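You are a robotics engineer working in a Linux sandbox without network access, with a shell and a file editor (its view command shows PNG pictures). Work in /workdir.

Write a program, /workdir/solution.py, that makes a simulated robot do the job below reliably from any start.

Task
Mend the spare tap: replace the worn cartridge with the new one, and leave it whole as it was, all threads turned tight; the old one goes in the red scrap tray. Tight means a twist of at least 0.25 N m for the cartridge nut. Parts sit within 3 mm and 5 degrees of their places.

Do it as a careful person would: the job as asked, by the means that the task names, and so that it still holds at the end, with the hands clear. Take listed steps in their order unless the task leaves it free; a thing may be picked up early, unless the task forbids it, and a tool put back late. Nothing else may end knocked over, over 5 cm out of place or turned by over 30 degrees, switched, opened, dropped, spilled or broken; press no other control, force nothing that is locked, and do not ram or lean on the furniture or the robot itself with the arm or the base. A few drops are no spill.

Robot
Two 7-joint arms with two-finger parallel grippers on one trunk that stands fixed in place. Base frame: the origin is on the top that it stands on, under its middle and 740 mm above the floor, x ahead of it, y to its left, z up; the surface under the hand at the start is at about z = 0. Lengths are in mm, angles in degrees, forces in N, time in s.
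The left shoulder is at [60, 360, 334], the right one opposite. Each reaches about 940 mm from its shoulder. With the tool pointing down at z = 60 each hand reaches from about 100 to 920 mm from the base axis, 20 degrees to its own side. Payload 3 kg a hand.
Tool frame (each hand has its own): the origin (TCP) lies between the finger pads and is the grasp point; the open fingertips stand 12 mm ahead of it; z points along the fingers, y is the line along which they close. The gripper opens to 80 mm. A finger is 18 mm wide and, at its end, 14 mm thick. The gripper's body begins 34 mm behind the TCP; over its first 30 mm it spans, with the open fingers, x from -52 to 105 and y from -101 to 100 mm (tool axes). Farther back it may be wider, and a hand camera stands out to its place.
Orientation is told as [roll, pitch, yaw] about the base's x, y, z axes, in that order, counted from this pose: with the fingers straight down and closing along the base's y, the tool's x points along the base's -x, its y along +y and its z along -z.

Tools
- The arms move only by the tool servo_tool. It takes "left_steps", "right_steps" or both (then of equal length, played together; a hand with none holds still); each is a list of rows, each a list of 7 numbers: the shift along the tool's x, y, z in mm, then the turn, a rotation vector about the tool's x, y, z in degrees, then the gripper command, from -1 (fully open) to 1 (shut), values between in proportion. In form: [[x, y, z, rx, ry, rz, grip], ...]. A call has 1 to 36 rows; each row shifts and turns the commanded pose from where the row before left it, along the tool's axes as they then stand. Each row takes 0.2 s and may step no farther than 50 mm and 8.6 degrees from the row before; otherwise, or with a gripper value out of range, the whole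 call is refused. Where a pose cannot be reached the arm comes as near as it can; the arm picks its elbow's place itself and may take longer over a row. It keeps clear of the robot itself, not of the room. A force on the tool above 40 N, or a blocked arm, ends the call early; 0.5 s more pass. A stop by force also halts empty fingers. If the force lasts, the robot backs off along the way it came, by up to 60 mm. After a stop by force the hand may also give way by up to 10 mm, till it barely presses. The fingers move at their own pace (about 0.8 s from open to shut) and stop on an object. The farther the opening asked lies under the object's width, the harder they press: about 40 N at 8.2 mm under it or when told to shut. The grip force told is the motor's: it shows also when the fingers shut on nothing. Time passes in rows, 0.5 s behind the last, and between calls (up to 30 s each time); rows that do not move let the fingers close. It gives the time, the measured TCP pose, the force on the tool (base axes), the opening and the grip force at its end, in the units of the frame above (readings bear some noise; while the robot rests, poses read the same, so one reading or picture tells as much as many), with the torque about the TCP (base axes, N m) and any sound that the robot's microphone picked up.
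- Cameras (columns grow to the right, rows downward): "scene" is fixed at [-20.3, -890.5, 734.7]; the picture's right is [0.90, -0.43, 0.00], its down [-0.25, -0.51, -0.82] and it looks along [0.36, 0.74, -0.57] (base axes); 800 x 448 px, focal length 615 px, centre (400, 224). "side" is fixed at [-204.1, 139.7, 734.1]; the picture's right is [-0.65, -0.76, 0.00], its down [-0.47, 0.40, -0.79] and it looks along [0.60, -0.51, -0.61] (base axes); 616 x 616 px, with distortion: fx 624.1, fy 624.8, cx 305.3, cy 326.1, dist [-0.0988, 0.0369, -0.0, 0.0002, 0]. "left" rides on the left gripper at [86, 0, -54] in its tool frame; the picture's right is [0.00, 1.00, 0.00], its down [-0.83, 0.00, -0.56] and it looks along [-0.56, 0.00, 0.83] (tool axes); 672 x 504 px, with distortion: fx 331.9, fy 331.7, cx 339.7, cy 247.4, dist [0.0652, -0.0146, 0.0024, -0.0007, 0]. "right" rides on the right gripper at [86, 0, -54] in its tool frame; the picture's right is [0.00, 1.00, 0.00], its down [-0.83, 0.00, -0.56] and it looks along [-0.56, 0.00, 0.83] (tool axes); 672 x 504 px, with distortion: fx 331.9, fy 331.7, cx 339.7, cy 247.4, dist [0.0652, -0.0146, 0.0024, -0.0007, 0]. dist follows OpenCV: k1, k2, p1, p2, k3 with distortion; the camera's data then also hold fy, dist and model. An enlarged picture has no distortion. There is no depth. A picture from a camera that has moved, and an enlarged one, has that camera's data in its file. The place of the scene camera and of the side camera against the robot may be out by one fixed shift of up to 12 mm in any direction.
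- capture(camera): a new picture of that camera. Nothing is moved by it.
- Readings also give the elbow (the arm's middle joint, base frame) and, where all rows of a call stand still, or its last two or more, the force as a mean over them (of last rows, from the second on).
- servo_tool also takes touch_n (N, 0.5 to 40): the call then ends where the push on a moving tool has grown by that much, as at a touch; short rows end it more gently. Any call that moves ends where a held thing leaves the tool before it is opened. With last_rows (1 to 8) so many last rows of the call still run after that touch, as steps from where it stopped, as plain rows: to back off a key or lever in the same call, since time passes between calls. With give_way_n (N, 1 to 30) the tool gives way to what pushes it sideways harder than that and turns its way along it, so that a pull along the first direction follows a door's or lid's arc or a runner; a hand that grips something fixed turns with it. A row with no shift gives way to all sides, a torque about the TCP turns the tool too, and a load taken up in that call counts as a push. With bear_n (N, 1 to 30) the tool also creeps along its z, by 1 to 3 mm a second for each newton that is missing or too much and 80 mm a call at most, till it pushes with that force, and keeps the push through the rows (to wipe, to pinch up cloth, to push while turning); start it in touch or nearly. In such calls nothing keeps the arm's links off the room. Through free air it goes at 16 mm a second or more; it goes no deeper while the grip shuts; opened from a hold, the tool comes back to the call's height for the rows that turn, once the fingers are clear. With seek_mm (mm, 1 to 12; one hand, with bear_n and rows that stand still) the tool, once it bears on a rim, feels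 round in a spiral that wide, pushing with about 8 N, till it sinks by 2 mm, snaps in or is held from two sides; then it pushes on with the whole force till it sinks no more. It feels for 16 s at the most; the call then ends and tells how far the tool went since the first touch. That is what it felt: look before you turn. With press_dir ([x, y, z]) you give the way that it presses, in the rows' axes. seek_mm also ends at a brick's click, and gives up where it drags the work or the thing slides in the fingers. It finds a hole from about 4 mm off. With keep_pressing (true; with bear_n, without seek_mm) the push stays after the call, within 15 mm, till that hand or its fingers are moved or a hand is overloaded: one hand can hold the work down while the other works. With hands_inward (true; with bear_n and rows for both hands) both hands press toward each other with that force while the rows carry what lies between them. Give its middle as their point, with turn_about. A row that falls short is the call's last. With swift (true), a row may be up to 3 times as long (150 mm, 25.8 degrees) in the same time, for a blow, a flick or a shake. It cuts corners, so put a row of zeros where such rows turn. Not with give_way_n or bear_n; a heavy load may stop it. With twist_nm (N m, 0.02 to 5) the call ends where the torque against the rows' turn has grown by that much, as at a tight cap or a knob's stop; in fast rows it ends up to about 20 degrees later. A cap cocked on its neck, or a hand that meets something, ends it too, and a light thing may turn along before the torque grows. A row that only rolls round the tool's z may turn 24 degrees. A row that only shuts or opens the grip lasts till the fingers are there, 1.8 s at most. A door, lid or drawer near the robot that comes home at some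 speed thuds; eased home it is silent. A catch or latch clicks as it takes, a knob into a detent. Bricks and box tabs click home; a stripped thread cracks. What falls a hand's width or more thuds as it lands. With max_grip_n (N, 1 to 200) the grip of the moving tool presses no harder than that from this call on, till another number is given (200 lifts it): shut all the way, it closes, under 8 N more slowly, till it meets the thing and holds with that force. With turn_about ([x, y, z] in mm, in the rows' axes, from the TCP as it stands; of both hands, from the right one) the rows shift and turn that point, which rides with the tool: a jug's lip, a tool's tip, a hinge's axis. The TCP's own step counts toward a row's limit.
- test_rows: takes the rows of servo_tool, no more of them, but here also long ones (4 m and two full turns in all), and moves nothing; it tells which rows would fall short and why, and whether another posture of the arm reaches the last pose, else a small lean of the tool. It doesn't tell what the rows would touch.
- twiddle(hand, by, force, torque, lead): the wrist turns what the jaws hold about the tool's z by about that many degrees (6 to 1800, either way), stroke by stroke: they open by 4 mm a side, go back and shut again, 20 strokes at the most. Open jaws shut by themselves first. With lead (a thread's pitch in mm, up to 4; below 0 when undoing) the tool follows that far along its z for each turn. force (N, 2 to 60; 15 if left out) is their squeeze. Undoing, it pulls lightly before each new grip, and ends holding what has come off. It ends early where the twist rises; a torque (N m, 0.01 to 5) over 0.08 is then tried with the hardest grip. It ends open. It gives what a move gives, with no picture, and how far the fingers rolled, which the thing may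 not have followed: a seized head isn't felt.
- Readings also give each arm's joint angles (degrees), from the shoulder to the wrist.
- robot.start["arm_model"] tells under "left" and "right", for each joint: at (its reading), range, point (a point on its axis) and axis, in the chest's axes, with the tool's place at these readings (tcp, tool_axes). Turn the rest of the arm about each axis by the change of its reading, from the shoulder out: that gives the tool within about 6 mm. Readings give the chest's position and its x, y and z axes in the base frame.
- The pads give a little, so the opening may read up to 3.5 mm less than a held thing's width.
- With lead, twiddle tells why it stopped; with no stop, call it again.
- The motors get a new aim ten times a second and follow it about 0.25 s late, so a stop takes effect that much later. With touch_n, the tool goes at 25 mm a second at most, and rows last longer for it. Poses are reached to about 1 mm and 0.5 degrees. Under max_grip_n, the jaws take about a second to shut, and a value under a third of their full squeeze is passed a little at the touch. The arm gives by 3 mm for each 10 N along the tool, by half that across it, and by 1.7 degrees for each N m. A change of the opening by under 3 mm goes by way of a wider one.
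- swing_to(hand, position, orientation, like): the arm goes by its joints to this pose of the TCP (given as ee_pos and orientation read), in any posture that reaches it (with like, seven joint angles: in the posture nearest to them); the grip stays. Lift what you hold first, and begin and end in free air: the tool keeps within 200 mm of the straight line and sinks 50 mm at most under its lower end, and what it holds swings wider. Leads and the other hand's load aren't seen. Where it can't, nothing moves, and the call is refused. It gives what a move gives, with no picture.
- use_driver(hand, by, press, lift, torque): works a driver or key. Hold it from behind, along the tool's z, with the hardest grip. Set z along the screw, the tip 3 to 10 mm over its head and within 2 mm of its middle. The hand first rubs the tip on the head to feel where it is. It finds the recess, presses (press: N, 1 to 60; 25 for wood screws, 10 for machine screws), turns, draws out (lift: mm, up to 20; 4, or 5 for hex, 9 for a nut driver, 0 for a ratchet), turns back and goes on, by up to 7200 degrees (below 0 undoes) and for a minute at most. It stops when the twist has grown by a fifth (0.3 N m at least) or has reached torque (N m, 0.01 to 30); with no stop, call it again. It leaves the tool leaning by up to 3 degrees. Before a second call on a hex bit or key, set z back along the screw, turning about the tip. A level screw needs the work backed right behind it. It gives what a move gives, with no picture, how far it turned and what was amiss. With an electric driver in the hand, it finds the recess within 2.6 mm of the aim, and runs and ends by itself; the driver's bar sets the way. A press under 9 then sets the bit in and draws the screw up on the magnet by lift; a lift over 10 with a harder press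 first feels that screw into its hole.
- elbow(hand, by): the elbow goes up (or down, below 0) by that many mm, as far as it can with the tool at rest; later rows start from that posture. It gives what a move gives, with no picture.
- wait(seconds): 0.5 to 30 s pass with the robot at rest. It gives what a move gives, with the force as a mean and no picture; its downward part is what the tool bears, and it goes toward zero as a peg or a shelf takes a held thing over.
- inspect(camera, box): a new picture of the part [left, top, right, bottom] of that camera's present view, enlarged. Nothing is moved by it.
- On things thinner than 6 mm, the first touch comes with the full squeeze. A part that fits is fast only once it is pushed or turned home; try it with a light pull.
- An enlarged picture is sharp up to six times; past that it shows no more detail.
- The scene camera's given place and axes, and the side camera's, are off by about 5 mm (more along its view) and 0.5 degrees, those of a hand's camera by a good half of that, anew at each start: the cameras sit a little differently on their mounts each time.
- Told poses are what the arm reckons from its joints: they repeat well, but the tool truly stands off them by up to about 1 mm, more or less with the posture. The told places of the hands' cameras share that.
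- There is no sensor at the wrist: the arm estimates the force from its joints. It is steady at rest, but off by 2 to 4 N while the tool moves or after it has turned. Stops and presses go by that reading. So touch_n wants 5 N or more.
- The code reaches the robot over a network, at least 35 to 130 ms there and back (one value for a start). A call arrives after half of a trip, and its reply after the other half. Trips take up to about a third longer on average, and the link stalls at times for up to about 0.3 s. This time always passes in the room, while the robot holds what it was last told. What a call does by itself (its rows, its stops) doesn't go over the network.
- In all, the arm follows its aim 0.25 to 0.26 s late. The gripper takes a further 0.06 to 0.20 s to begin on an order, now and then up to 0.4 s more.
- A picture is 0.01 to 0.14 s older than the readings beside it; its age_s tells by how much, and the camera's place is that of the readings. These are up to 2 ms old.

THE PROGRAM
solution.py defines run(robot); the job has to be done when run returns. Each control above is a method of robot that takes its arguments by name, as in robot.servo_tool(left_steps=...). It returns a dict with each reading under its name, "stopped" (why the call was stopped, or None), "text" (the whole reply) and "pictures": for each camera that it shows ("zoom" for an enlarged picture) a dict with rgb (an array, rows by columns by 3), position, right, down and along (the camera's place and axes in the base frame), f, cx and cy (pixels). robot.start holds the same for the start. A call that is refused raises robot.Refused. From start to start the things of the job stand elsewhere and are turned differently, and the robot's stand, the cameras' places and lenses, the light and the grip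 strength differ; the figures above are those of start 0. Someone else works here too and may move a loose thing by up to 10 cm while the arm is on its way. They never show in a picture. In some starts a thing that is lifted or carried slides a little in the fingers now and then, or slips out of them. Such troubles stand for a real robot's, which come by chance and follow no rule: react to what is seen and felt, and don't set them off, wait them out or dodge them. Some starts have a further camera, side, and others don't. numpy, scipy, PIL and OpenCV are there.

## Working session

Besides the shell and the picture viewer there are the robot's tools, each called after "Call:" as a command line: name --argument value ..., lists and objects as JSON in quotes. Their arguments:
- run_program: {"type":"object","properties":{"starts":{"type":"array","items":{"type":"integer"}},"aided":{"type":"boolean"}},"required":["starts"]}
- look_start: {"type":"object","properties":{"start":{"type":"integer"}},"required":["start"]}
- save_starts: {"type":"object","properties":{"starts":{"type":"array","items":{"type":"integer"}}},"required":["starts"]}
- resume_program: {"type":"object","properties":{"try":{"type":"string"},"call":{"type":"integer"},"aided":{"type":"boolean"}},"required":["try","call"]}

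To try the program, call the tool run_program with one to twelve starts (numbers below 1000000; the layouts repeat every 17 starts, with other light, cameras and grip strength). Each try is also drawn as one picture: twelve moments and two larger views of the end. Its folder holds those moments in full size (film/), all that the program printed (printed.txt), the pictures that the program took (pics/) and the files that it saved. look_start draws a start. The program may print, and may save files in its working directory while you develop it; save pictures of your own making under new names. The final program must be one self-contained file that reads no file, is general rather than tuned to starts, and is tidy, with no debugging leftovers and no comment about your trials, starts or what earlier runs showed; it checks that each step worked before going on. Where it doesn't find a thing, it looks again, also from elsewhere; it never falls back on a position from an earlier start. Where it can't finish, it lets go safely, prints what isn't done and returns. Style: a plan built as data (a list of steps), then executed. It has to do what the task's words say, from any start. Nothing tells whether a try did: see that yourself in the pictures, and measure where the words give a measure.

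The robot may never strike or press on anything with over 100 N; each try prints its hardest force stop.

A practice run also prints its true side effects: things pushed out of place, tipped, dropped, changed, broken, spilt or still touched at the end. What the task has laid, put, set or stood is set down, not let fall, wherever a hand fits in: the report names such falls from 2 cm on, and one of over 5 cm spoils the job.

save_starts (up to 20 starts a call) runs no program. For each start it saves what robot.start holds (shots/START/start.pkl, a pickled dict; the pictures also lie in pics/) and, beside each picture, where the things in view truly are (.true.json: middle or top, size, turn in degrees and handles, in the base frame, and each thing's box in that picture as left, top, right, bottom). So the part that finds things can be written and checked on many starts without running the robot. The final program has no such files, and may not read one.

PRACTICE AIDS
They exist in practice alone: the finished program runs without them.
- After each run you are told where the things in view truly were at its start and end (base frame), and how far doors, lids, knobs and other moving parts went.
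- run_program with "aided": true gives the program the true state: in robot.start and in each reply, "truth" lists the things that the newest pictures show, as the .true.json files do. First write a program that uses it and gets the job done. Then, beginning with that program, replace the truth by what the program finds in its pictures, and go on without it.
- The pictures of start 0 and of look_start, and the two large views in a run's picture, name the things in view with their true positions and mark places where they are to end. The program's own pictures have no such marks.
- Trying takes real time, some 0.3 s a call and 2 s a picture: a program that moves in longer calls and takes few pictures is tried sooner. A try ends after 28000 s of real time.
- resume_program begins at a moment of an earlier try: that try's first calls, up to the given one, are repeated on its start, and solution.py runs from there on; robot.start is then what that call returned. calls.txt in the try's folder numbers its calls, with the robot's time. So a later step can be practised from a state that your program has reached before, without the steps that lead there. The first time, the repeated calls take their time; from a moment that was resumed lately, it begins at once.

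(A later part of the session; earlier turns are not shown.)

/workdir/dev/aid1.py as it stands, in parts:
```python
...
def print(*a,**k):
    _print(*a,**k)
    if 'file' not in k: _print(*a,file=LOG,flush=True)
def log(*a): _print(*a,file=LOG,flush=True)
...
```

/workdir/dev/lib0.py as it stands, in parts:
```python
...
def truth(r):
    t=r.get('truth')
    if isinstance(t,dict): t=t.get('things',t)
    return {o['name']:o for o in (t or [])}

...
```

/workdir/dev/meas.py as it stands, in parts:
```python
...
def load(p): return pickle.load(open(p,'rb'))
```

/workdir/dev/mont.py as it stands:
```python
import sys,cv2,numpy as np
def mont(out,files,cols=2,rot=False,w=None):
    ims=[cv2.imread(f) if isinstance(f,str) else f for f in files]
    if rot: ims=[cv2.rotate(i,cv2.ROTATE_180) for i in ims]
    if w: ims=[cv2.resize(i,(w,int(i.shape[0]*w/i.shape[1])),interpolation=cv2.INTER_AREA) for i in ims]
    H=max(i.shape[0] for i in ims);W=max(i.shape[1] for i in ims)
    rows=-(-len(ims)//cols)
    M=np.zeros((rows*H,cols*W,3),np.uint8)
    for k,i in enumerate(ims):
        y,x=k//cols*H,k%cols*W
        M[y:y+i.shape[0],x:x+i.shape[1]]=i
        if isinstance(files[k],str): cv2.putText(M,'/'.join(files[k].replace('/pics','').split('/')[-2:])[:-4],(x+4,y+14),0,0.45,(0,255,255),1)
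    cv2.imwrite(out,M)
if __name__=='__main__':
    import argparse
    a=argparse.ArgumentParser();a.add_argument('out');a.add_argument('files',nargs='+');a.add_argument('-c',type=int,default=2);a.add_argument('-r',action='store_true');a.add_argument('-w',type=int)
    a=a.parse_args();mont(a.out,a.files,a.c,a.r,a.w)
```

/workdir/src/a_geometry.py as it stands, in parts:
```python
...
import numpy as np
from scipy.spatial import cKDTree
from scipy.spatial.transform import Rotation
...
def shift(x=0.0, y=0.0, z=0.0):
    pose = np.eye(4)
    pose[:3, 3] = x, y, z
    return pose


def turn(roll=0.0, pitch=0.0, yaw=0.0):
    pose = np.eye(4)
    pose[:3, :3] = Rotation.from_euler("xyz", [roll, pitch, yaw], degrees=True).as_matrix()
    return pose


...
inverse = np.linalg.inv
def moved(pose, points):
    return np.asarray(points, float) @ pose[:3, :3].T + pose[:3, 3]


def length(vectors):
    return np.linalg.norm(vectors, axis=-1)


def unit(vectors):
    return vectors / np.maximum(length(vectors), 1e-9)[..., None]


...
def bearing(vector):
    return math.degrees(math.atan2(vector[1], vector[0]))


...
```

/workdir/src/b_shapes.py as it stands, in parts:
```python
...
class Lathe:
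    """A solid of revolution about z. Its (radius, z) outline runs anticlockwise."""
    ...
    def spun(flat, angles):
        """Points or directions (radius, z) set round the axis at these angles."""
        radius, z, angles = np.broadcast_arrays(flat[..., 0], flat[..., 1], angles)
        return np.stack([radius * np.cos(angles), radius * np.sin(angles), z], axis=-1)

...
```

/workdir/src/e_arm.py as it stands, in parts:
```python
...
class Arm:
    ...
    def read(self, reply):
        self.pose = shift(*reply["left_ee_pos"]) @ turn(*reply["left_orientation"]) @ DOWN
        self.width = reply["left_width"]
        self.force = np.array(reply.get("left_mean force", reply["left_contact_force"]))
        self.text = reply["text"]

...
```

View /workdir/my/m1.png

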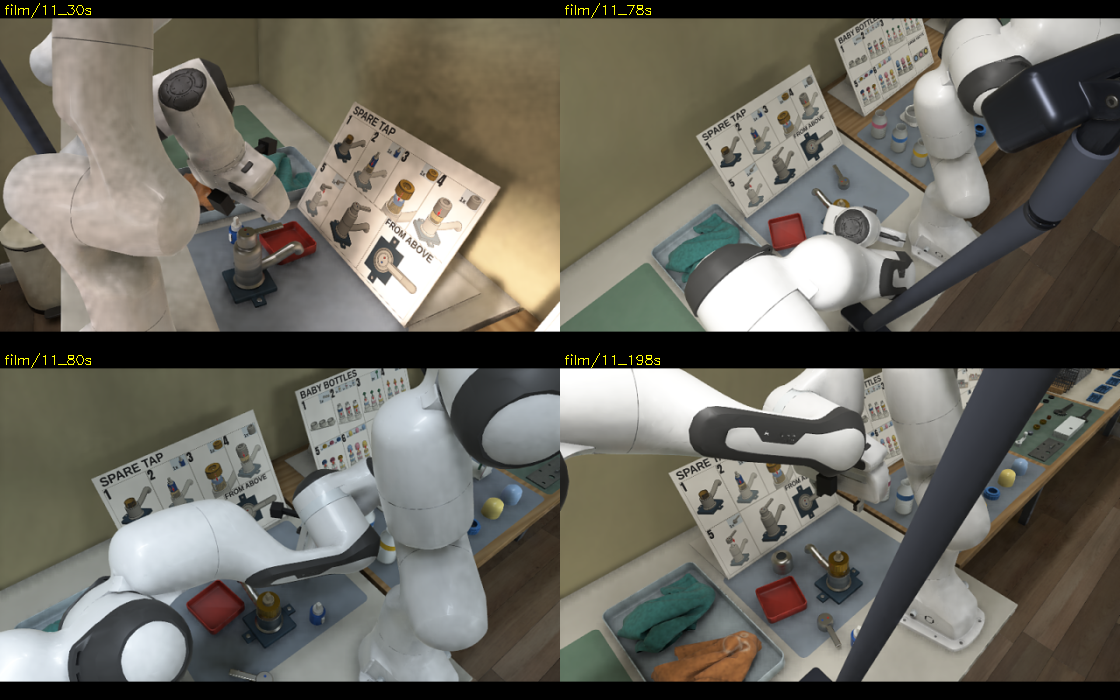

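```bash
cd /workdir; grep -A22 'put the new' runs/018_start0/log.txt | tail -15 | grep -v 'fell short' | cut -c1-100; echo; grep -A16 'press the dome' runs/018_start10/log.txt | tail -9| cut -c1-190; grep -A18 'press the lever' runs/018_start7/log.txt | tail -17| cut -c1-150;  grep -A8 'put the new' runs/018_start5/log.txt | cut -c1-150; grep -B1 -A3 'press the dome' runs/018_start2/log.txt | cut -c1-150
```

```text
      . 9  [235.2, -298.5, 161.0, 0.3, -0.3, -90.1] lag [-0.4, 1.2, -0.7] F [-2.0, -2.0, 0.0] w 8.4 
   hold new cartridge slid [0.1 0.6 0.3] tilt 0
      . 2  [235.3, -299.2, 148.9, 0.3, -0.2, -90.1] lag [-0.3, 0.5, -0.8] F [-2.0, -1.0, 0.0] w 8.4 
      . 1  [236.3, -299.6, 148.9, 0.2, -0.2, -90.1] lag [0.3, 0.6, -0.8] F [-2.0, -2.0, 0.0] w 8.4 [
      . 9 {'touch_n': 10} [235.7, -299.8, 119.5, 0.2, -0.2, -90.1] lag [0.0, 0.0, 0.0] F [1.0, 0.0, 
      . 7  [236.5, -299.9, 198.9, 0.2, -0.2, -90.1] lag [0.8, -0.1, -1.1] F [0.0, 1.0, -1.0] w 8.4 [
      . 4  [235.3, -299.8, 160.5, -0.2, 0.0, -90.7] lag [-0.3, -0.1, -1.2] F [0.0, 1.0, -1.0] w 8.4 
   hold new cartridge slid [ 0.1  1.1 -0.2] tilt 0
      . 2  [236.0, -299.5, 148.4, -0.2, -0.0, -90.6] lag [0.4, 0.2, -1.3] F [1.0, 2.0, 0.0] w 8.4 ['
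      . 1  [236.0, -299.5, 148.5, -0.2, -0.0, -90.6] lag [0.7, 0.4, -1.2] F [1.0, 2.0, 0.0] w 8.4 ['
      . 9 {'touch_n': 10} [235.8, -299.8, 119.6, -0.1, 0.0, -90.6] lag [0.0, 0.0, 0.0] F [1.0, -1.0,
      . 7  [235.9, -299.4, 198.2, -0.2, -0.0, -90.6] lag [0.1, 0.4, -1.8] F [-1.0, -2.0, -3.0] w 8.4
      . 4  [235.1, -299.6, 160.8, -0.2, -0.1, -90.1] lag [-0.5, 0.1, -0.9] F [0.0, -1.0, -1.0] w 8.4

      . 17  [284.3, -300.0, 167.0, 0.2, -0.1, -164.7] lag [-0.5, 0.6, -1.0] F [-0.0, -1.0, -2.0] w 54.3 ['clock: 328.6']
   hold dome slid [-0.5  0.3 -0. ] tilt 0
      . 2  [284.9, -300.0, 155.4, 0.2, -0.1, -164.7] lag [0.1, 0.6, -0.6] F [0.0, -2.0, -1.0] w 54.3 ['clock: 329.7']
      . 1  [285.1, -300.8, 155.1, 0.2, -0.1, -164.7] lag [0.4, 0.3, -0.9] F [0.0, -2.0, -2.0] w 54.3 ['clock: 330.5']
      . 18 {'touch_n': 10} [285.1, -301.0, 123.5, -0.2, 0.1, -164.7] lag [0.0, 0.0, 0.0] F [1.0, -0.0, 0.0] w 54.3 ['clock: 333.2', 'stopped in row 11 (left hand): the force on the tool chan
      . 10 {'touch_n': 10} [285.2, -300.0, 89.7, -0.1, 0.1, -165.1] lag [0.0, 0.0, 0.0] F [2.0, 6.0, 1.0] w 54.3 ['clock: 336.0', 'heard: snap', 'stopped in row 10 (left hand): the force on 
      . 1 {'touch_n': 10} [285.2, -300.5, 89.8, -0.1, 0.1, -165.1] lag [0.0, 0.0, 0.0] F [1.0, 4.0, 1.0] w 54.3 ['clock: 337.1', 'heard: pop', 'stopped in row 1 (left hand): the force on the
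      . 2  [285.2, -300.5, 89.7, -0.1, 0.1, -165.0] lag [0.0, 0.0, 3.9] F [0.0, 9.0, 8.0] w 54.3 ['clock: 338.1', 'heard: snap']
      . 1  [285.2, -300.5, 89.7, -0.1, 0.1, -165.0] lag [0.0, 0.0, 0.9] F [1.0, 6.0, 3.0] w 54.3 ['clock: 338.9']
   confirm lever [231.0, -178.0, 13.0] -50.0 0 diff [0. 0. 0.]
      . 1  [211.0, -197.0, 86.0, 0.2, -0.1, -184.9] lag [1.1, -1.3, 0.0] F [3.0, 0.0, -0.0] w 58.1 ['clock: 332.1']
      . 1  [211.6, -197.0, 61.0, 0.2, -0.1, -184.9] lag [1.7, -1.3, 0.0] F [1.0, 1.0, 2.0] w 58.1 ['clock: 332.9']
      . 12 {'touch_n': 9} [211.5, -197.3, 15.3, 0.2, -0.1, -184.9] lag [1.6, -1.6, -0.7] F [-2.0, -2.0, -3.0] w 58.1 ['clock: 335.9']
      . 1  [211.1, -197.4, 15.5, 0.2, 0.0, -184.9] lag [1.2, -1.7, -0.5] F [-2.0, -2.0, -3.0] w 37.7 ['clock: 337.1']
   grip force ['left_grasp_force: 28.3']
      . 4  [211.3, -196.8, 45.6, 0.2, -0.1, -184.9] lag [1.4, -1.1, -0.4] F [-1.0, 0.0, -4.0] w 37.7 ['clock: 338.5']
      . 15  [286.0, -303.1, 155.0, 0.5, 0.4, -224.7] lag [1.1, -1.0, -0.5] F [-0.0, 1.0, -3.0] w 37.7 ['clock: 342.2']
   hold lever slid [0.1 1.1 0.5] tilt 0
      . 2  [286.2, -302.9, 143.0, 0.5, 0.4, -224.6] lag [1.3, -0.8, -0.5] F [-1.0, -0.0, -4.0] w 37.7 ['clock: 343.3']
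      . 1  [284.7, -302.4, 143.1, 0.5, 0.4, -224.6] lag [1.1, -1.2, -0.4] F [-1.0, -1.0, -2.0] w 37.7 ['clock: 344.1']
      . 6 {'touch_n': 10} [285.9, -302.1, 137.9, 0.3, 0.3, -224.6] lag [0.0, 0.0, 0.0] F [-0.0, 1.0, 0.0] w 37.7 ['clock: 345.5', 'stopped in row 4 (l
      . 5 {'touch_n': 10} [285.6, -300.9, 123.6, 0.3, -0.1, -225.0] lag [0.0, 0.0, 0.0] F [6.0, 2.0, -2.0] w 37.7 ['clock: 347.3', 'heard: snap', 'sto
      . 2 {'touch_n': 10} [285.6, -300.9, 123.6, 0.3, -0.1, -225.0] lag [0.0, 0.0, 0.0] F [1.0, 1.0, 1.0] w 37.7 ['clock: 348.6', 'stopped in row 2 (l
      . 2  [285.6, -300.9, 123.6, 0.3, -0.1, -225.0] lag [0.0, 0.0, 4.0] F [0.0, 5.0, 9.0] w 37.7 ['clock: 349.6']
      . 1  [285.6, -300.9, 123.6, 0.3, -0.1, -225.0] lag [0.0, 0.0, 1.0] F [1.0, 1.0, 3.0] w 37.7 ['clock: 350.3']
      . 1  [285.8, -301.1, 122.5, 0.3, -0.1, -225.0] lag [0.2, -0.2, -0.1] F [1.0, 1.0, 1.0] w 57.7 ['clock: 351.3']
put the new cartridge in
      . 10  [158.7, -208.7, 130.2, 0.0, 0.1, -87.0] lag [-0.8, -0.0, -1.8] F [0.0, -0.0, 1.0] w 79.8 ['clock: 173.7']
   confirm new cartridge [161.0, -209.0, 33.0] 78.0 0 diff [0. 0. 0.]
      . 1  [158.8, -208.6, 130.2, 0.0, 0.1, -87.0] lag [-0.7, 0.1, -1.8] F [0.0, -0.0, 1.0] w 28.9 ['clock: 175.2']
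      . 1  [159.0, -208.8, 105.0, 0.0, 0.1, -87.0] lag [-0.5, -0.1, -2.0] F [0.0, 0.0, -0.0] w 28.9 ['clock: 176.0']
      . 12 {'touch_n': 9} [159.0, -208.4, 59.5, 0.0, 0.1, -87.0] lag [-0.5, 0.3, -2.5] F [-1.0, 0.0, 0.0] w 28.9 ['clock: 179.0']
      . 1  [159.0, -208.4, 59.4, 0.0, 0.1, -87.0] lag [-0.5, 0.3, -2.6] F [-1.0, 0.0, 0.0] w 0.0 ['clock: 180.2']
  new cartridge: the fingers did not shut on the new cartridge
      . 11  [159.2, -208.2, 197.8, 0.0, -0.0, -87.0] lag [-0.3, 0.5, -2.2] F [0.0, 1.0, -2.0] w 0.0 ['clock: 183.0']
   confirm cartridge nut [285.0, -200.0, 85.0] -33.0 0 diff [-0.   0.6 -2.8]
press the dome on
      . 13  [450.8, -170.7, 98.8, 0.1, 0.1, -15.0] lag [0.8, -0.7, -0.2] F [1.0, -0.0, 1.0] w 80.0 ['clock: 346.9']
   confirm dome [458.0, -235.0, 22.0] 96.0 0 diff [  8. -65.   0.]
  dome: MOVED by [  8. -65.   0.]
```

```bash
cd /workdir; cat > dev/pm.py <<'EOF'
import sys,pickle,cv2,numpy as np,glob
sys.path.insert(0,'/workdir/dev')
from mont import mont
def label(im,t):
    im=np.ascontiguousarray(im); cv2.putText(im,t,(4,22),0,.7,(0,255,255),2); return im
if __name__=='__main__':
    out,c,w,*fs=sys.argv[1:]
    mont(out,[label(pickle.load(open(f,'rb'))['rgb'][:,:,::-1],f.split('start')[1][:-4]) for f in fs],int(c),w=int(w))
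EOF
python3 dev/pm.py my/m1.png 4 480 runs/018_start*/v002*.pkl
```

```text
(no output)
```

View /workdir/my/m1.png

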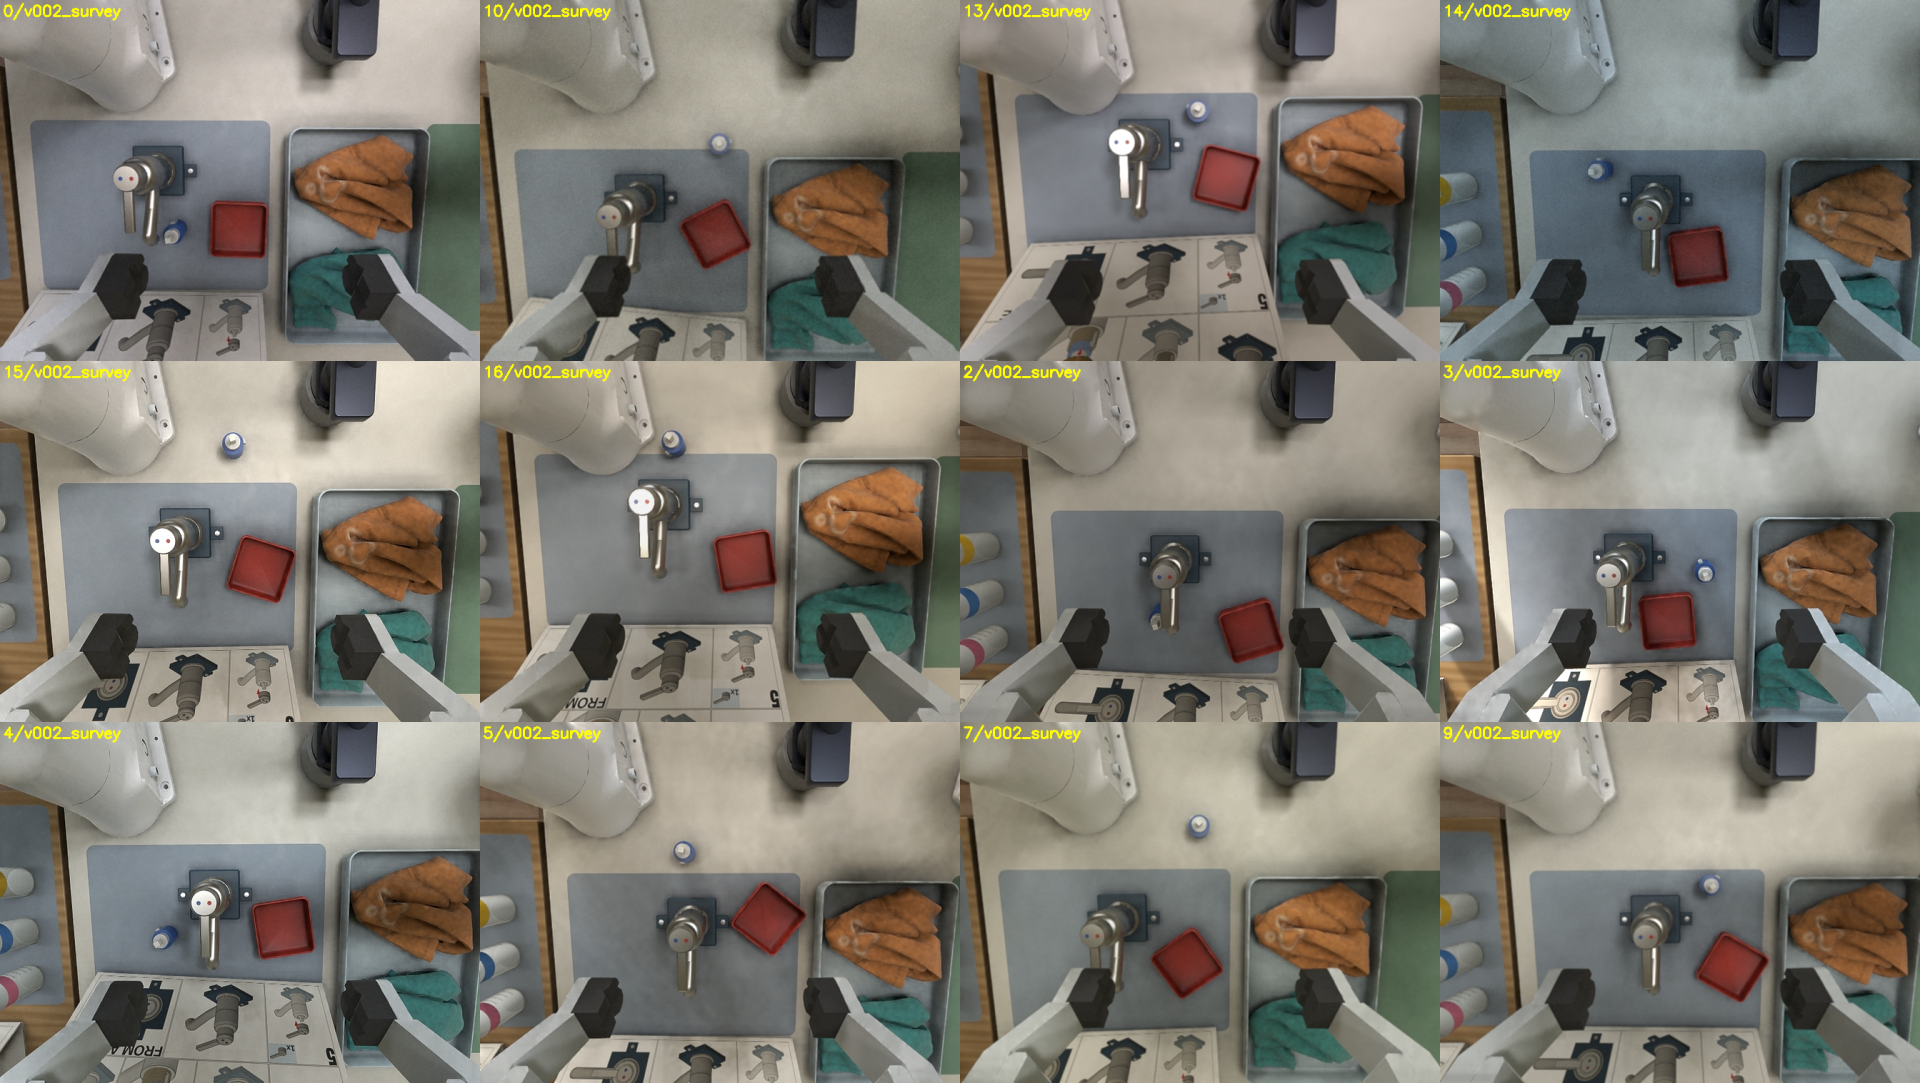

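```bash
cd /workdir; python3 dev/pm.py my/m1.png 6 330 $(ls runs/018_start10/v*.pkl | tail -n +5) runs/018_start0/v*hold_dome.pkl runs/018_start14/v005*
```

```text
(no output)
```

View /workdir/my/m1.png

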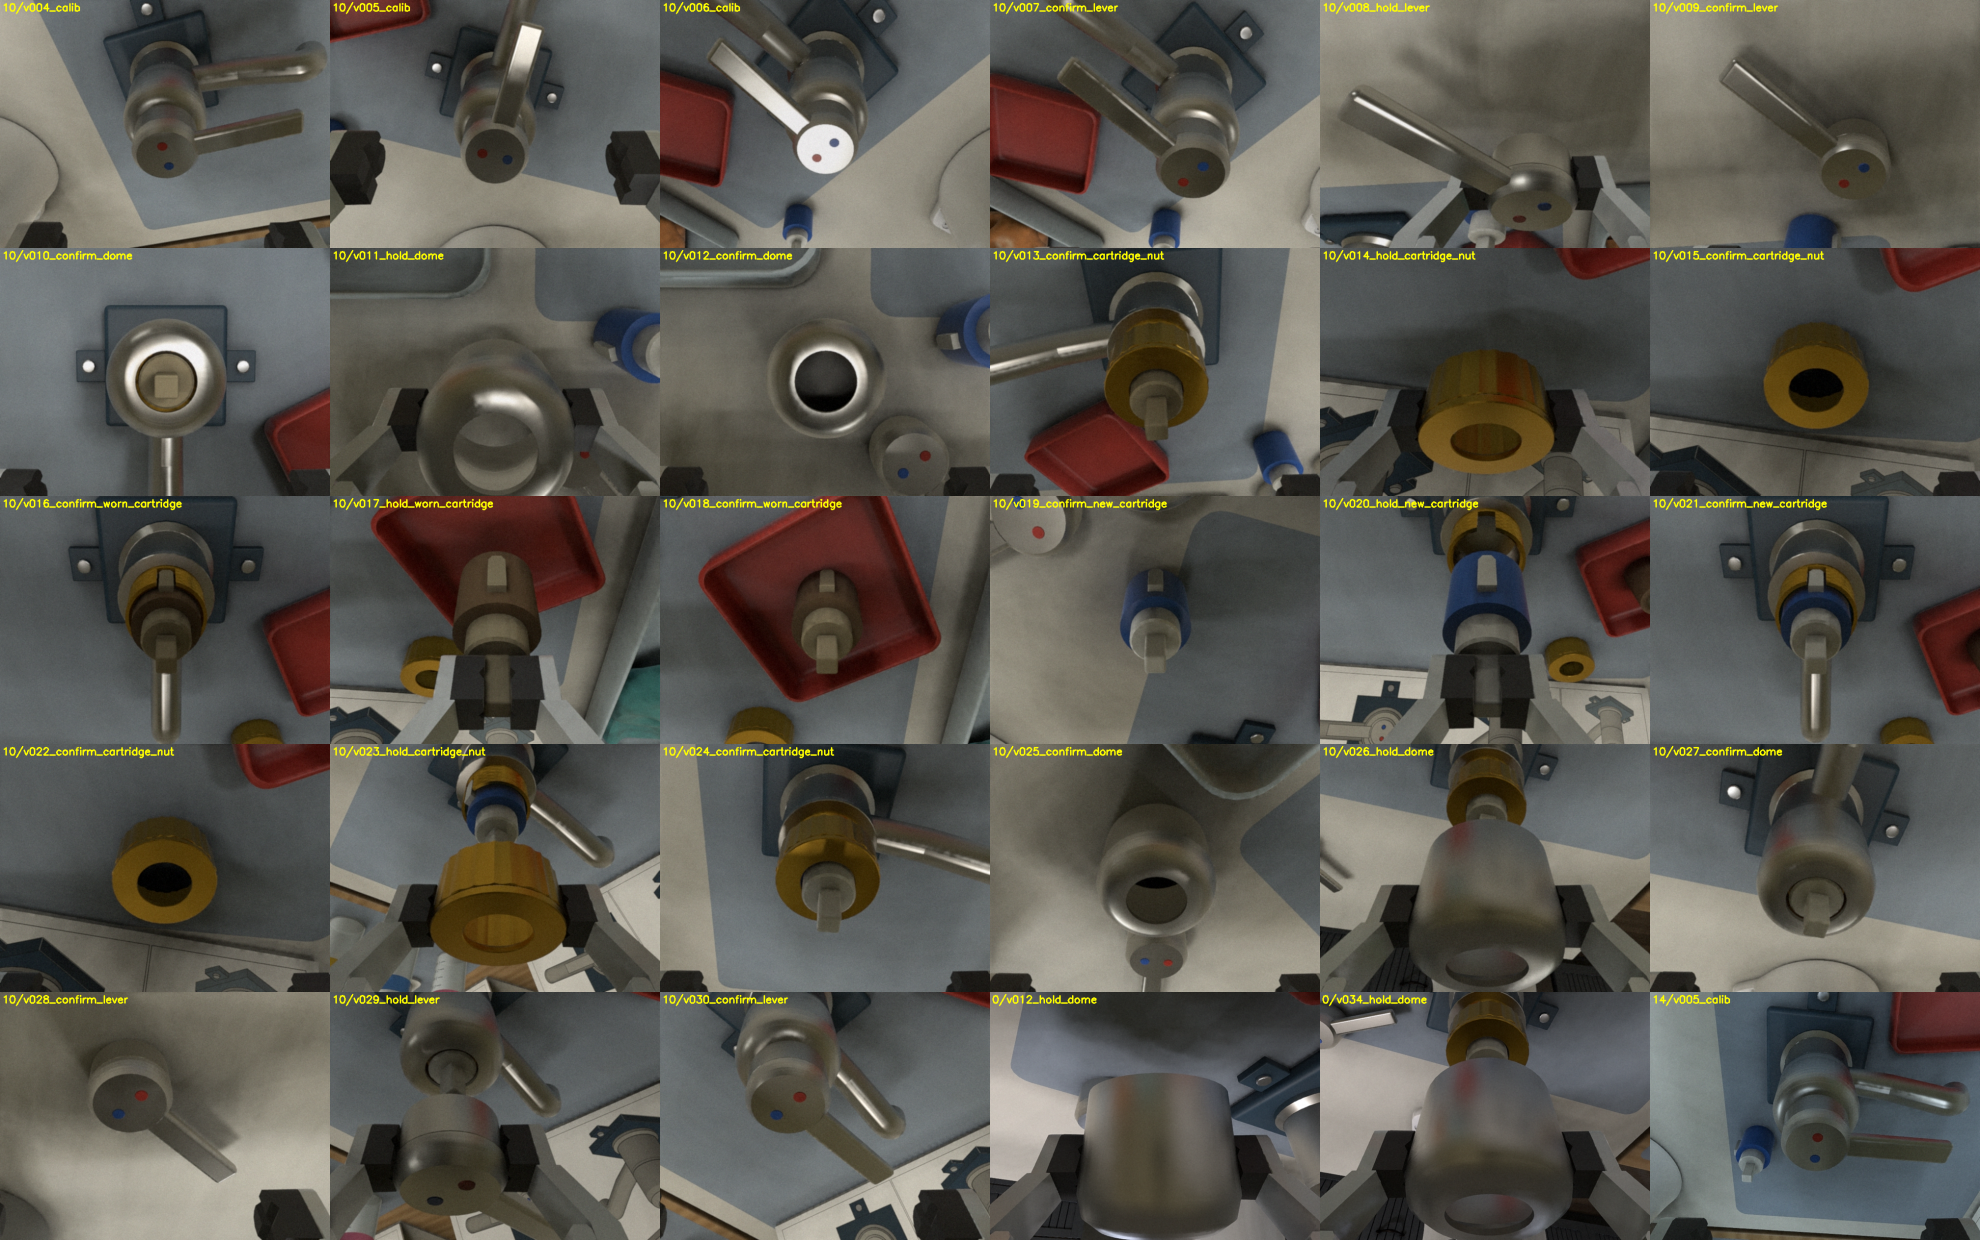

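```bash
cd /workdir; cat > src/d_vision.py <<'EOF'
# ---------------------------------------------------------------- seeing

def blurred(image, sigma):
    return cv2.GaussianBlur(np.asarray(image, np.float32), (0, 0), sigma)


def level_grid(middle, half, cell):
    """A square of points on a level plane."""
    steps = np.arange(-half, half + cell / 2, cell)
    return np.stack([*np.meshgrid(steps, steps), np.zeros((len(steps),) * 2)], axis=-1) + middle


def peaks(scores, count, apart):
    """Indices of the highest local maxima of a map."""
    tops = np.argwhere(scores == cv2.dilate(scores, np.ones((2 * apart + 1,) * 2, np.uint8)))
    return [tuple(top) for top in tops[np.argsort(-scores[tuple(tops.T)])[:count]]]


def screw(motion, about=(0, 0, 0)):
    """A small shift and a small turn (in radians) about a point, as a pose."""
    pose = shift(*np.add(about, motion[:3]))
    pose[:3, :3] = Rotation.from_rotvec(motion[3:]).as_matrix()
    return pose @ shift(*np.negative(about))


class View:
    """One picture from the hand camera, in logarithms of brightness."""

    def __init__(self, picture, tool, opening, mount):
        self.told = np.eye(4)
        self.told[:3] = np.transpose([picture[key] for key in ("right", "down", "along", "position")])
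        self.focal, self.centre = picture["f"], np.array([picture["cx"], picture["cy"]]) - 0.5
        self.image = np.log(np.asarray(picture["rgb"], np.float32) + 12)
        self.tool = tool
        self.remount(mount)
        self.free = np.ones(self.image.shape[:2], np.float32)
        for side in (-1, 1):
            finger = self.pixels(moved(tool, (FINGER_OUTLINE + (0, opening / 2, 0)) * (1, side, 1)))
            cv2.fillConvexPoly(self.free, cv2.convexHull(finger.astype(np.int32)), 0)

    def remount(self, mount):
        self.pose = self.told @ mount
        self.eye, self.back = self.pose[:3, 3], inverse(self.pose)

    def pixels(self, points):
        local = moved(self.back, points)
        return self.focal * local[..., :2] / np.maximum(local[..., 2:], 1.0) + self.centre

    def pixel_size(self, point):
        return max(moved(self.back, point)[2], 30.0) / self.focal

    def sample(self, image, points):
        """The values of an image at a 2-D array of points."""
        return cv2.remap(image, self.pixels(points).astype(np.float32), None, cv2.INTER_LINEAR)

    def shows(self, points):
        return self.sample(self.free, points) > 0.99


def find_dots(views, middle, half, cell):
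    """The red and the blue dot of a lever whose top lies level with `middle`, or None."""
    grid = level_grid(middle, half, cell)
    maps = []
    for view in views:
        warmth = view.sample(view.image, grid) @ np.float32([1, -0.3, -0.7])
        spots = blurred(warmth, 1.5 / cell) - blurred(warmth, 3.5 / cell)
        maps.append(spots * (blurred(view.shows(grid), 3 / cell) > 0.95))
    spots = np.median(maps, axis=0)
    reds, blues = (peaks(sign * spots, 40, round(4 / cell)) for sign in (1, -1))

    def lone_strength(peak, sign):
        ring = Lathe.spun(np.array([7 / cell, 0]), np.linspace(0, math.tau, 16))[None, :, :2] + peak[::-1]
        return sign * spots[peak] - (sign * cv2.remap(spots, np.float32(ring), None, cv2.INTER_LINEAR)).max()

    pairs = [(min(lone_strength(red, 1), lone_strength(blue, -1)), red, blue) for red in reds for blue in blues
             if abs(length(grid[red] - grid[blue]) - length(DOTS[0] - DOTS[1])) < 2.5]
    strength, *pair = max(pairs, default=(0,))
    if strength < 0.03:
        return None
    dots = []
    for peak in pair:
        weights = np.maximum(spots / spots[peak] - 0.5, 0) * (length(grid - grid[peak]) < 4)
        dots.append(np.tensordot(weights, grid, 2) / weights.sum())
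    DEBUG.append(strength)
    return np.array(dots)


def calibrate(sightings, lever):
    """The camera's true place on its mount and the lever's pose, from (view, dots) seen from several sides."""
    seen = [(view.told, unit(moved(view.back, dots)), length(dots - view.eye)) for view, dots in sightings]

    def unpack(values):
        return screw(values[:6]), shift(*values[6:9]) @ lever @ turn(yaw=values[9])

    def errors(values):
        mount, pose = unpack(values)
        misses = [(unit(moved(inverse(told @ mount) @ pose, DOTS)) - rays) * far[:, None] / (0.08 + 0.0005 * far[0])
                  for told, rays, far in seen]
        return np.concatenate([np.ravel(misses), values[:3] / 3, values[3:6] / 0.005, [values[8] / 0.7]])

    result = least_squares(errors, np.zeros(10), x_scale=[1, 1, 1, .005, .005, .005, 1, 1, 1, 1], loss="soft_l1", f_scale=2)
    DEBUG.append(result)
    return unpack(result.x)


EOF
sed -i 's/^from scipy.spatial import cKDTree/from scipy.optimize import least_squares\nfrom scipy.spatial import cKDTree/' src/a_geometry.py
cat >> src/c_things.py <<'EOF'
DOTS = np.array([(0, 6.5, 25.2), (0, -6.5, 25.2)])
FINGER_OUTLINE = np.array([(x, y, z) for x in (-11, 11) for y, z in ((0, 14), (16, 14), (0, -10), (30, -40), (8, -40))])
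DEBUG = []
EOF
cat > dev/vt.py <<'EOF'
import glob,pickle,sys,time
src=''.join(open(f).read() for f in sorted(glob.glob('/workdir/src/[a-d]_*.py')))
exec(compile(src,'src','exec'))
sys.path.insert(0,'/workdir/dev')
from mont import mont
np.set_printoptions(precision=2,suppress=True,linewidth=180)
def load(f,mount=np.eye(4)):
    p=pickle.load(open(f,'rb')); ex=p.get('extra') or {}
    v=View(p,p['tool'],p.get('opening',ex.get('width',80) if 'hold' in p['tag'] else 80),mount); v.p=p; v.file=f
    v.truth={o['name']:o for o in p['truth'] or []}
    return v
def views(run,pat,mount=np.eye(4)): return [load(f,mount) for f in sorted(glob.glob(f'{run}/v*{pat}*.pkl'))]
def runs(p): return sorted(glob.glob('/workdir/runs/'+p),key=lambda r:(r.split('_start')[0],int(r.split('start')[1])))
def lever_from(dots): return shift(*dots.mean(axis=0)-DOTS.mean(axis=0))@turn(yaw=bearing(dots[0]-dots[1])-90)
EOF
cat > dev/t1.py <<'EOF'
exec(open('/workdir/dev/vt.py').read())
M={}
for r in runs('018*'):
    S=views(r,'survey'); C=views(r,'calib'); t=time.time()
    d=find_dots(S,(250,-150,133.2),300,1.0); tr=[v.truth['tap dome']['centre'] for v in S+C if 'tap dome' in v.truth][0]
    sg=[(v,find_dots([v],d.mean(axis=0),22,.2)) for v in S+C]
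    st=np.array(DEBUG[-len(sg)-1:]); sg=[s for s in sg if s[1] is not None]
    m,l=calibrate(sg,lever_from(d)); res=DEBUG[-1]; DEBUG.clear(); M[r]=m,l
    print(r[-7:],'err',l[:3,3]-(tr[0],tr[1],108),'yaw %.1f'%bearing(l[:3,0]),'mount',res.x[:3],np.degrees(res.x[3:6]),'rms %.2f'%res.fun[:-7].std(),len(sg),'sep %.2f'%np.mean([length(s[1][0]-s[1][1]) for s in sg[4:]]),'str %.2f %.2f'%(st[0],st.min()),'%.1fs'%(time.time()-t))
pickle.dump(M,open('/workdir/dev/mounts.pkl','wb'))
EOF
python3 dev/t1.py
```

```text
_start0 err [0.5  1.23 0.49] yaw 0.0 mount [-1.75  0.11  7.48] [ 0.13  0.17 -0.31] rms 1.18 7 sep 14.46 str 0.24 0.16 0.4s
_start2 err [0.57 0.79 0.93] yaw -0.2 mount [ 2.16  1.14 -2.46] [ 0.29 -0.32  0.19] rms 1.37 9 sep 13.77 str 0.17 0.16 0.4s
_start3 err [-0.17  0.18  0.6 ] yaw 0.0 mount [-1.35  0.34 -1.24] [-0.08 -0.15  0.06] rms 1.24 7 sep 13.74 str 0.17 0.09 0.4s
_start4 err [-0.21  0.77  0.79] yaw 0.0 mount [-0.35 -1.09  5.18] [ 0.32 -0.12  0.29] rms 1.32 7 sep 14.50 str 0.18 0.12 0.3s
_start5 err [-0.67  0.05  0.99] yaw -0.1 mount [ 3.74 -1.86 -1.81] [0.34 0.04 0.02] rms 1.34 9 sep 13.89 str 0.19 0.14 0.4s
_start7 err [ 0.61 -0.26  1.08] yaw 0.0 mount [-0.25  1.36 -3.07] [-0.06 -0.45  0.11] rms 1.32 7 sep 13.73 str 0.20 0.09 0.6s
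_start9 err [ 0.47 -0.26  1.21] yaw -0.2 mount [-2.12  2.32  0.45] [ 0.26 -0.11  0.23] rms 1.43 9 sep 14.01 str 0.12 0.10 0.5s
start10 err [-0.24  0.2   0.76] yaw 0.1 mount [-0.33 -2.13 -0.02] [-0.01 -0.09  0.05] rms 1.29 7 sep 14.15 str 0.16 0.08 0.7s
start13 err [12.9   1.15 27.64] yaw 0.6 mount [ 12.18  12.03 -20.82] [-0.42 -1.58  0.09] rms 12.52 7 sep 13.04 str 0.17 0.03 0.4s
start14 err [-0.72  0.68  0.6 ] yaw -0.4 mount [ 0.72 -1.05  5.12] [ 0.32 -0.54  0.09] rms 1.46 9 sep 14.51 str 0.19 0.14 0.4s
start15 err [0.23 0.67 1.07] yaw 0.1 mount [3.55 0.89 3.77] [ 0.37 -0.27  0.03] rms 1.44 8 sep 14.47 str 0.20 0.14 0.3s
start16 err [ 0.7 -0.6  0.2] yaw 0.4 mount [-0.05  0.12  4.93] [ 0.32  0.19 -0.1 ] rms 1.19 6 sep 14.44 str 0.18 0.06 0.3s
```

```bash
cd /workdir; sed -i 's/(0, 6.5, 25.2), (0, -6.5, 25.2)/(0, 7, 25.3), (0, -7, 25.3)/' src/c_things.py; sed -i 's|values\[:3\] / 3,|values[:3] / (2, 2, 5),|' src/d_vision.py; python3 dev/t1.py | cut -c1-130; cat > dev/t2.py <<'EOF'
exec(open('/workdir/dev/vt.py').read())
r=runs('018*13')[0]
S=views(r,'survey'); C=views(r,'calib')
d=find_dots(S,(250,-150,133.2),300,1.0); print(d.ravel())
for v in S+C: print(find_dots([v],d.mean(axis=0),22,.2).ravel(),DEBUG[-1])
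EOF
python3 dev/t2.py; sed -i 's/picture\["cy"\]\]) - 0.5/picture["cy"]]) - 0.0/' src/d_vision.py;  python3 dev/t1.py | cut -c1-130;
```

```text
_start0 err [ 0.31  1.02 -0.11] yaw -0.0 mount [-2.39 -0.28  6.08] [ 0.04  0.36 -0.27] rms 0.20 7 sep 14.46 str 0.24 0.16 0.3s
_start2 err [0.62 0.79 0.3 ] yaw -0.0 mount [ 1.97  0.4  -3.14] [ 0.15 -0.25  0.21] rms 0.48 9 sep 13.77 str 0.17 0.16 0.3s
_start3 err [-0.3   0.31  0.3 ] yaw 0.1 mount [-2.08 -0.25 -2.67] [-0.15  0.07  0.04] rms 0.25 7 sep 13.74 str 0.17 0.09 0.2s
_start4 err [-0.29  0.77  0.15] yaw 0.1 mount [-0.53 -1.98  4.55] [ 0.15 -0.06  0.3 ] rms 0.35 7 sep 14.50 str 0.18 0.12 0.3s
_start5 err [-0.67  0.01  0.14] yaw 0.0 mount [ 3.62 -2.63 -2.52] [0.22 0.09 0.  ] rms 0.49 9 sep 13.89 str 0.19 0.14 0.3s
_start7 err [ 0.57 -0.33  0.28] yaw -0.0 mount [-0.48  0.64 -3.35] [-0.16 -0.36  0.09] rms 0.46 7 sep 13.73 str 0.20 0.09 0.3s
_start9 err [ 0.48 -0.3   0.46] yaw -0.1 mount [-2.27  1.71 -0.2 ] [ 0.15 -0.06  0.29] rms 0.45 9 sep 14.01 str 0.12 0.10 0.3s
start10 err [-0.3   0.16 -0.03] yaw 0.1 mount [-0.59 -2.76 -0.27] [-0.08  0.01  0.02] rms 0.27 7 sep 14.15 str 0.16 0.08 0.3s
start13 err [-1.08 -0.02  0.11] yaw 0.1 mount [ 0.44 -3.81  4.49] [-0.17  0.12  0.34] rms 0.32 6 sep 14.66 str 0.17 0.09 0.3s
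start14 err [-0.7   0.65 -0.1 ] yaw -0.2 mount [ 0.66 -1.75  4.5 ] [ 0.2  -0.5   0.08] rms 0.41 9 sep 14.51 str 0.19 0.14 0.3s
start15 err [0.14 0.62 0.36] yaw -0.0 mount [3.43 0.26 3.76] [ 0.28 -0.22  0.01] rms 0.37 8 sep 14.47 str 0.20 0.14 0.3s
start16 err [ 0.59 -0.58  0.03] yaw 0.2 mount [ 0.08 -0.55  3.93] [ 0.16  0.21 -0.08] rms 0.29 6 sep 14.44 str 0.18 0.06 0.3s
[ 185.61 -246.5   133.2   185.45 -260.75  133.2 ]
[ 184.72 -246.82  133.2   184.79 -261.1   133.2 ] 0.259945
[ 185.95 -247.38  133.2   186.   -261.69  133.2 ] 0.24631259
[ 186.65 -246.12  133.2   186.78 -260.3   133.2 ] 0.09403964
[ 185.25 -245.34  133.2   185.31 -259.63  133.2 ] 0.16862296
[ 186.83 -245.78  133.2   186.92 -260.2   133.2 ] 0.24807705
[ 182.41 -249.44  133.2   182.51 -264.34  133.2 ] 0.39966476
_start0 err [ 0.27  0.99 -0.27] yaw 0.0 mount [-2.6  -0.47  5.92] [-0.05  0.47 -0.29] rms 0.25 7 sep 14.45 str 0.22 0.16 0.3s
_start2 err [0.62 0.8  0.26] yaw -0.0 mount [ 1.76  0.19 -3.19] [ 0.04 -0.14  0.19] rms 0.48 9 sep 13.76 str 0.19 0.16 0.3s
_start3 err [-0.26  0.3   0.16] yaw 0.1 mount [-2.15 -0.53 -2.5 ] [-0.28  0.15  0.03] rms 0.35 7 sep 13.73 str 0.18 0.09 0.3s
_start4 err [-0.29  0.79 -0.03] yaw 0.1 mount [-0.67 -2.31  4.67] [0.02 0.04 0.31] rms 0.27 7 sep 14.49 str 0.19 0.12 0.3s
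_start5 err [-0.68  0.02  0.11] yaw 0.1 mount [ 3.43 -2.82 -2.56] [ 0.11  0.21 -0.01] rms 0.43 9 sep 13.88 str 0.18 0.14 0.3s
_start7 err [ 0.52 -0.34  0.26] yaw 0.0 mount [-0.6   0.55 -3.41] [-0.24 -0.27  0.08] rms 0.38 7 sep 13.72 str 0.19 0.09 0.3s
_start9 err [ 0.48 -0.29  0.42] yaw -0.0 mount [-2.46  1.51 -0.24] [0.04 0.05 0.27] rms 0.45 9 sep 14.00 str 0.12 0.10 0.3s
start10 err [-0.34  0.15 -0.05] yaw 0.1 mount [-0.7  -2.84 -0.32] [-0.16  0.09  0.  ] rms 0.30 7 sep 14.14 str 0.16 0.08 0.3s
start13 err [-1.09  0.05  0.12] yaw 0.1 mount [ 0.4  -4.21  4.04] [-0.32  0.23  0.34] rms 0.41 6 sep 14.65 str 0.17 0.09 0.3s
start14 err [-0.71  0.66 -0.14] yaw -0.2 mount [ 0.48 -1.94  4.46] [ 0.09 -0.39  0.06] rms 0.31 9 sep 14.50 str 0.19 0.14 0.3s
start15 err [0.09 0.64 0.23] yaw -0.0 mount [3.26 0.03 3.89] [ 0.18 -0.12  0.01] rms 0.36 8 sep 14.47 str 0.19 0.14 0.3s
start16 err [ 0.58 -0.51  0.05] yaw 0.2 mount [ 0.03 -0.9   3.5 ] [ 0.02  0.31 -0.08] rms 0.27 6 sep 14.43 str 0.19 0.06 0.3sTraceback (most recent call last):
  File "/workdir/dev/t2.py", line 5, in <module>
    for v in S+C: print(find_dots([v],d.mean(axis=0),22,.2).ravel(),DEBUG[-1])
                        ^^^^^^^^^^^^^^^^^^^^^^^^^^^^^^^^^^^^^^^^^
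AttributeError: 'NoneType' object has no attribute 'ravel'
```

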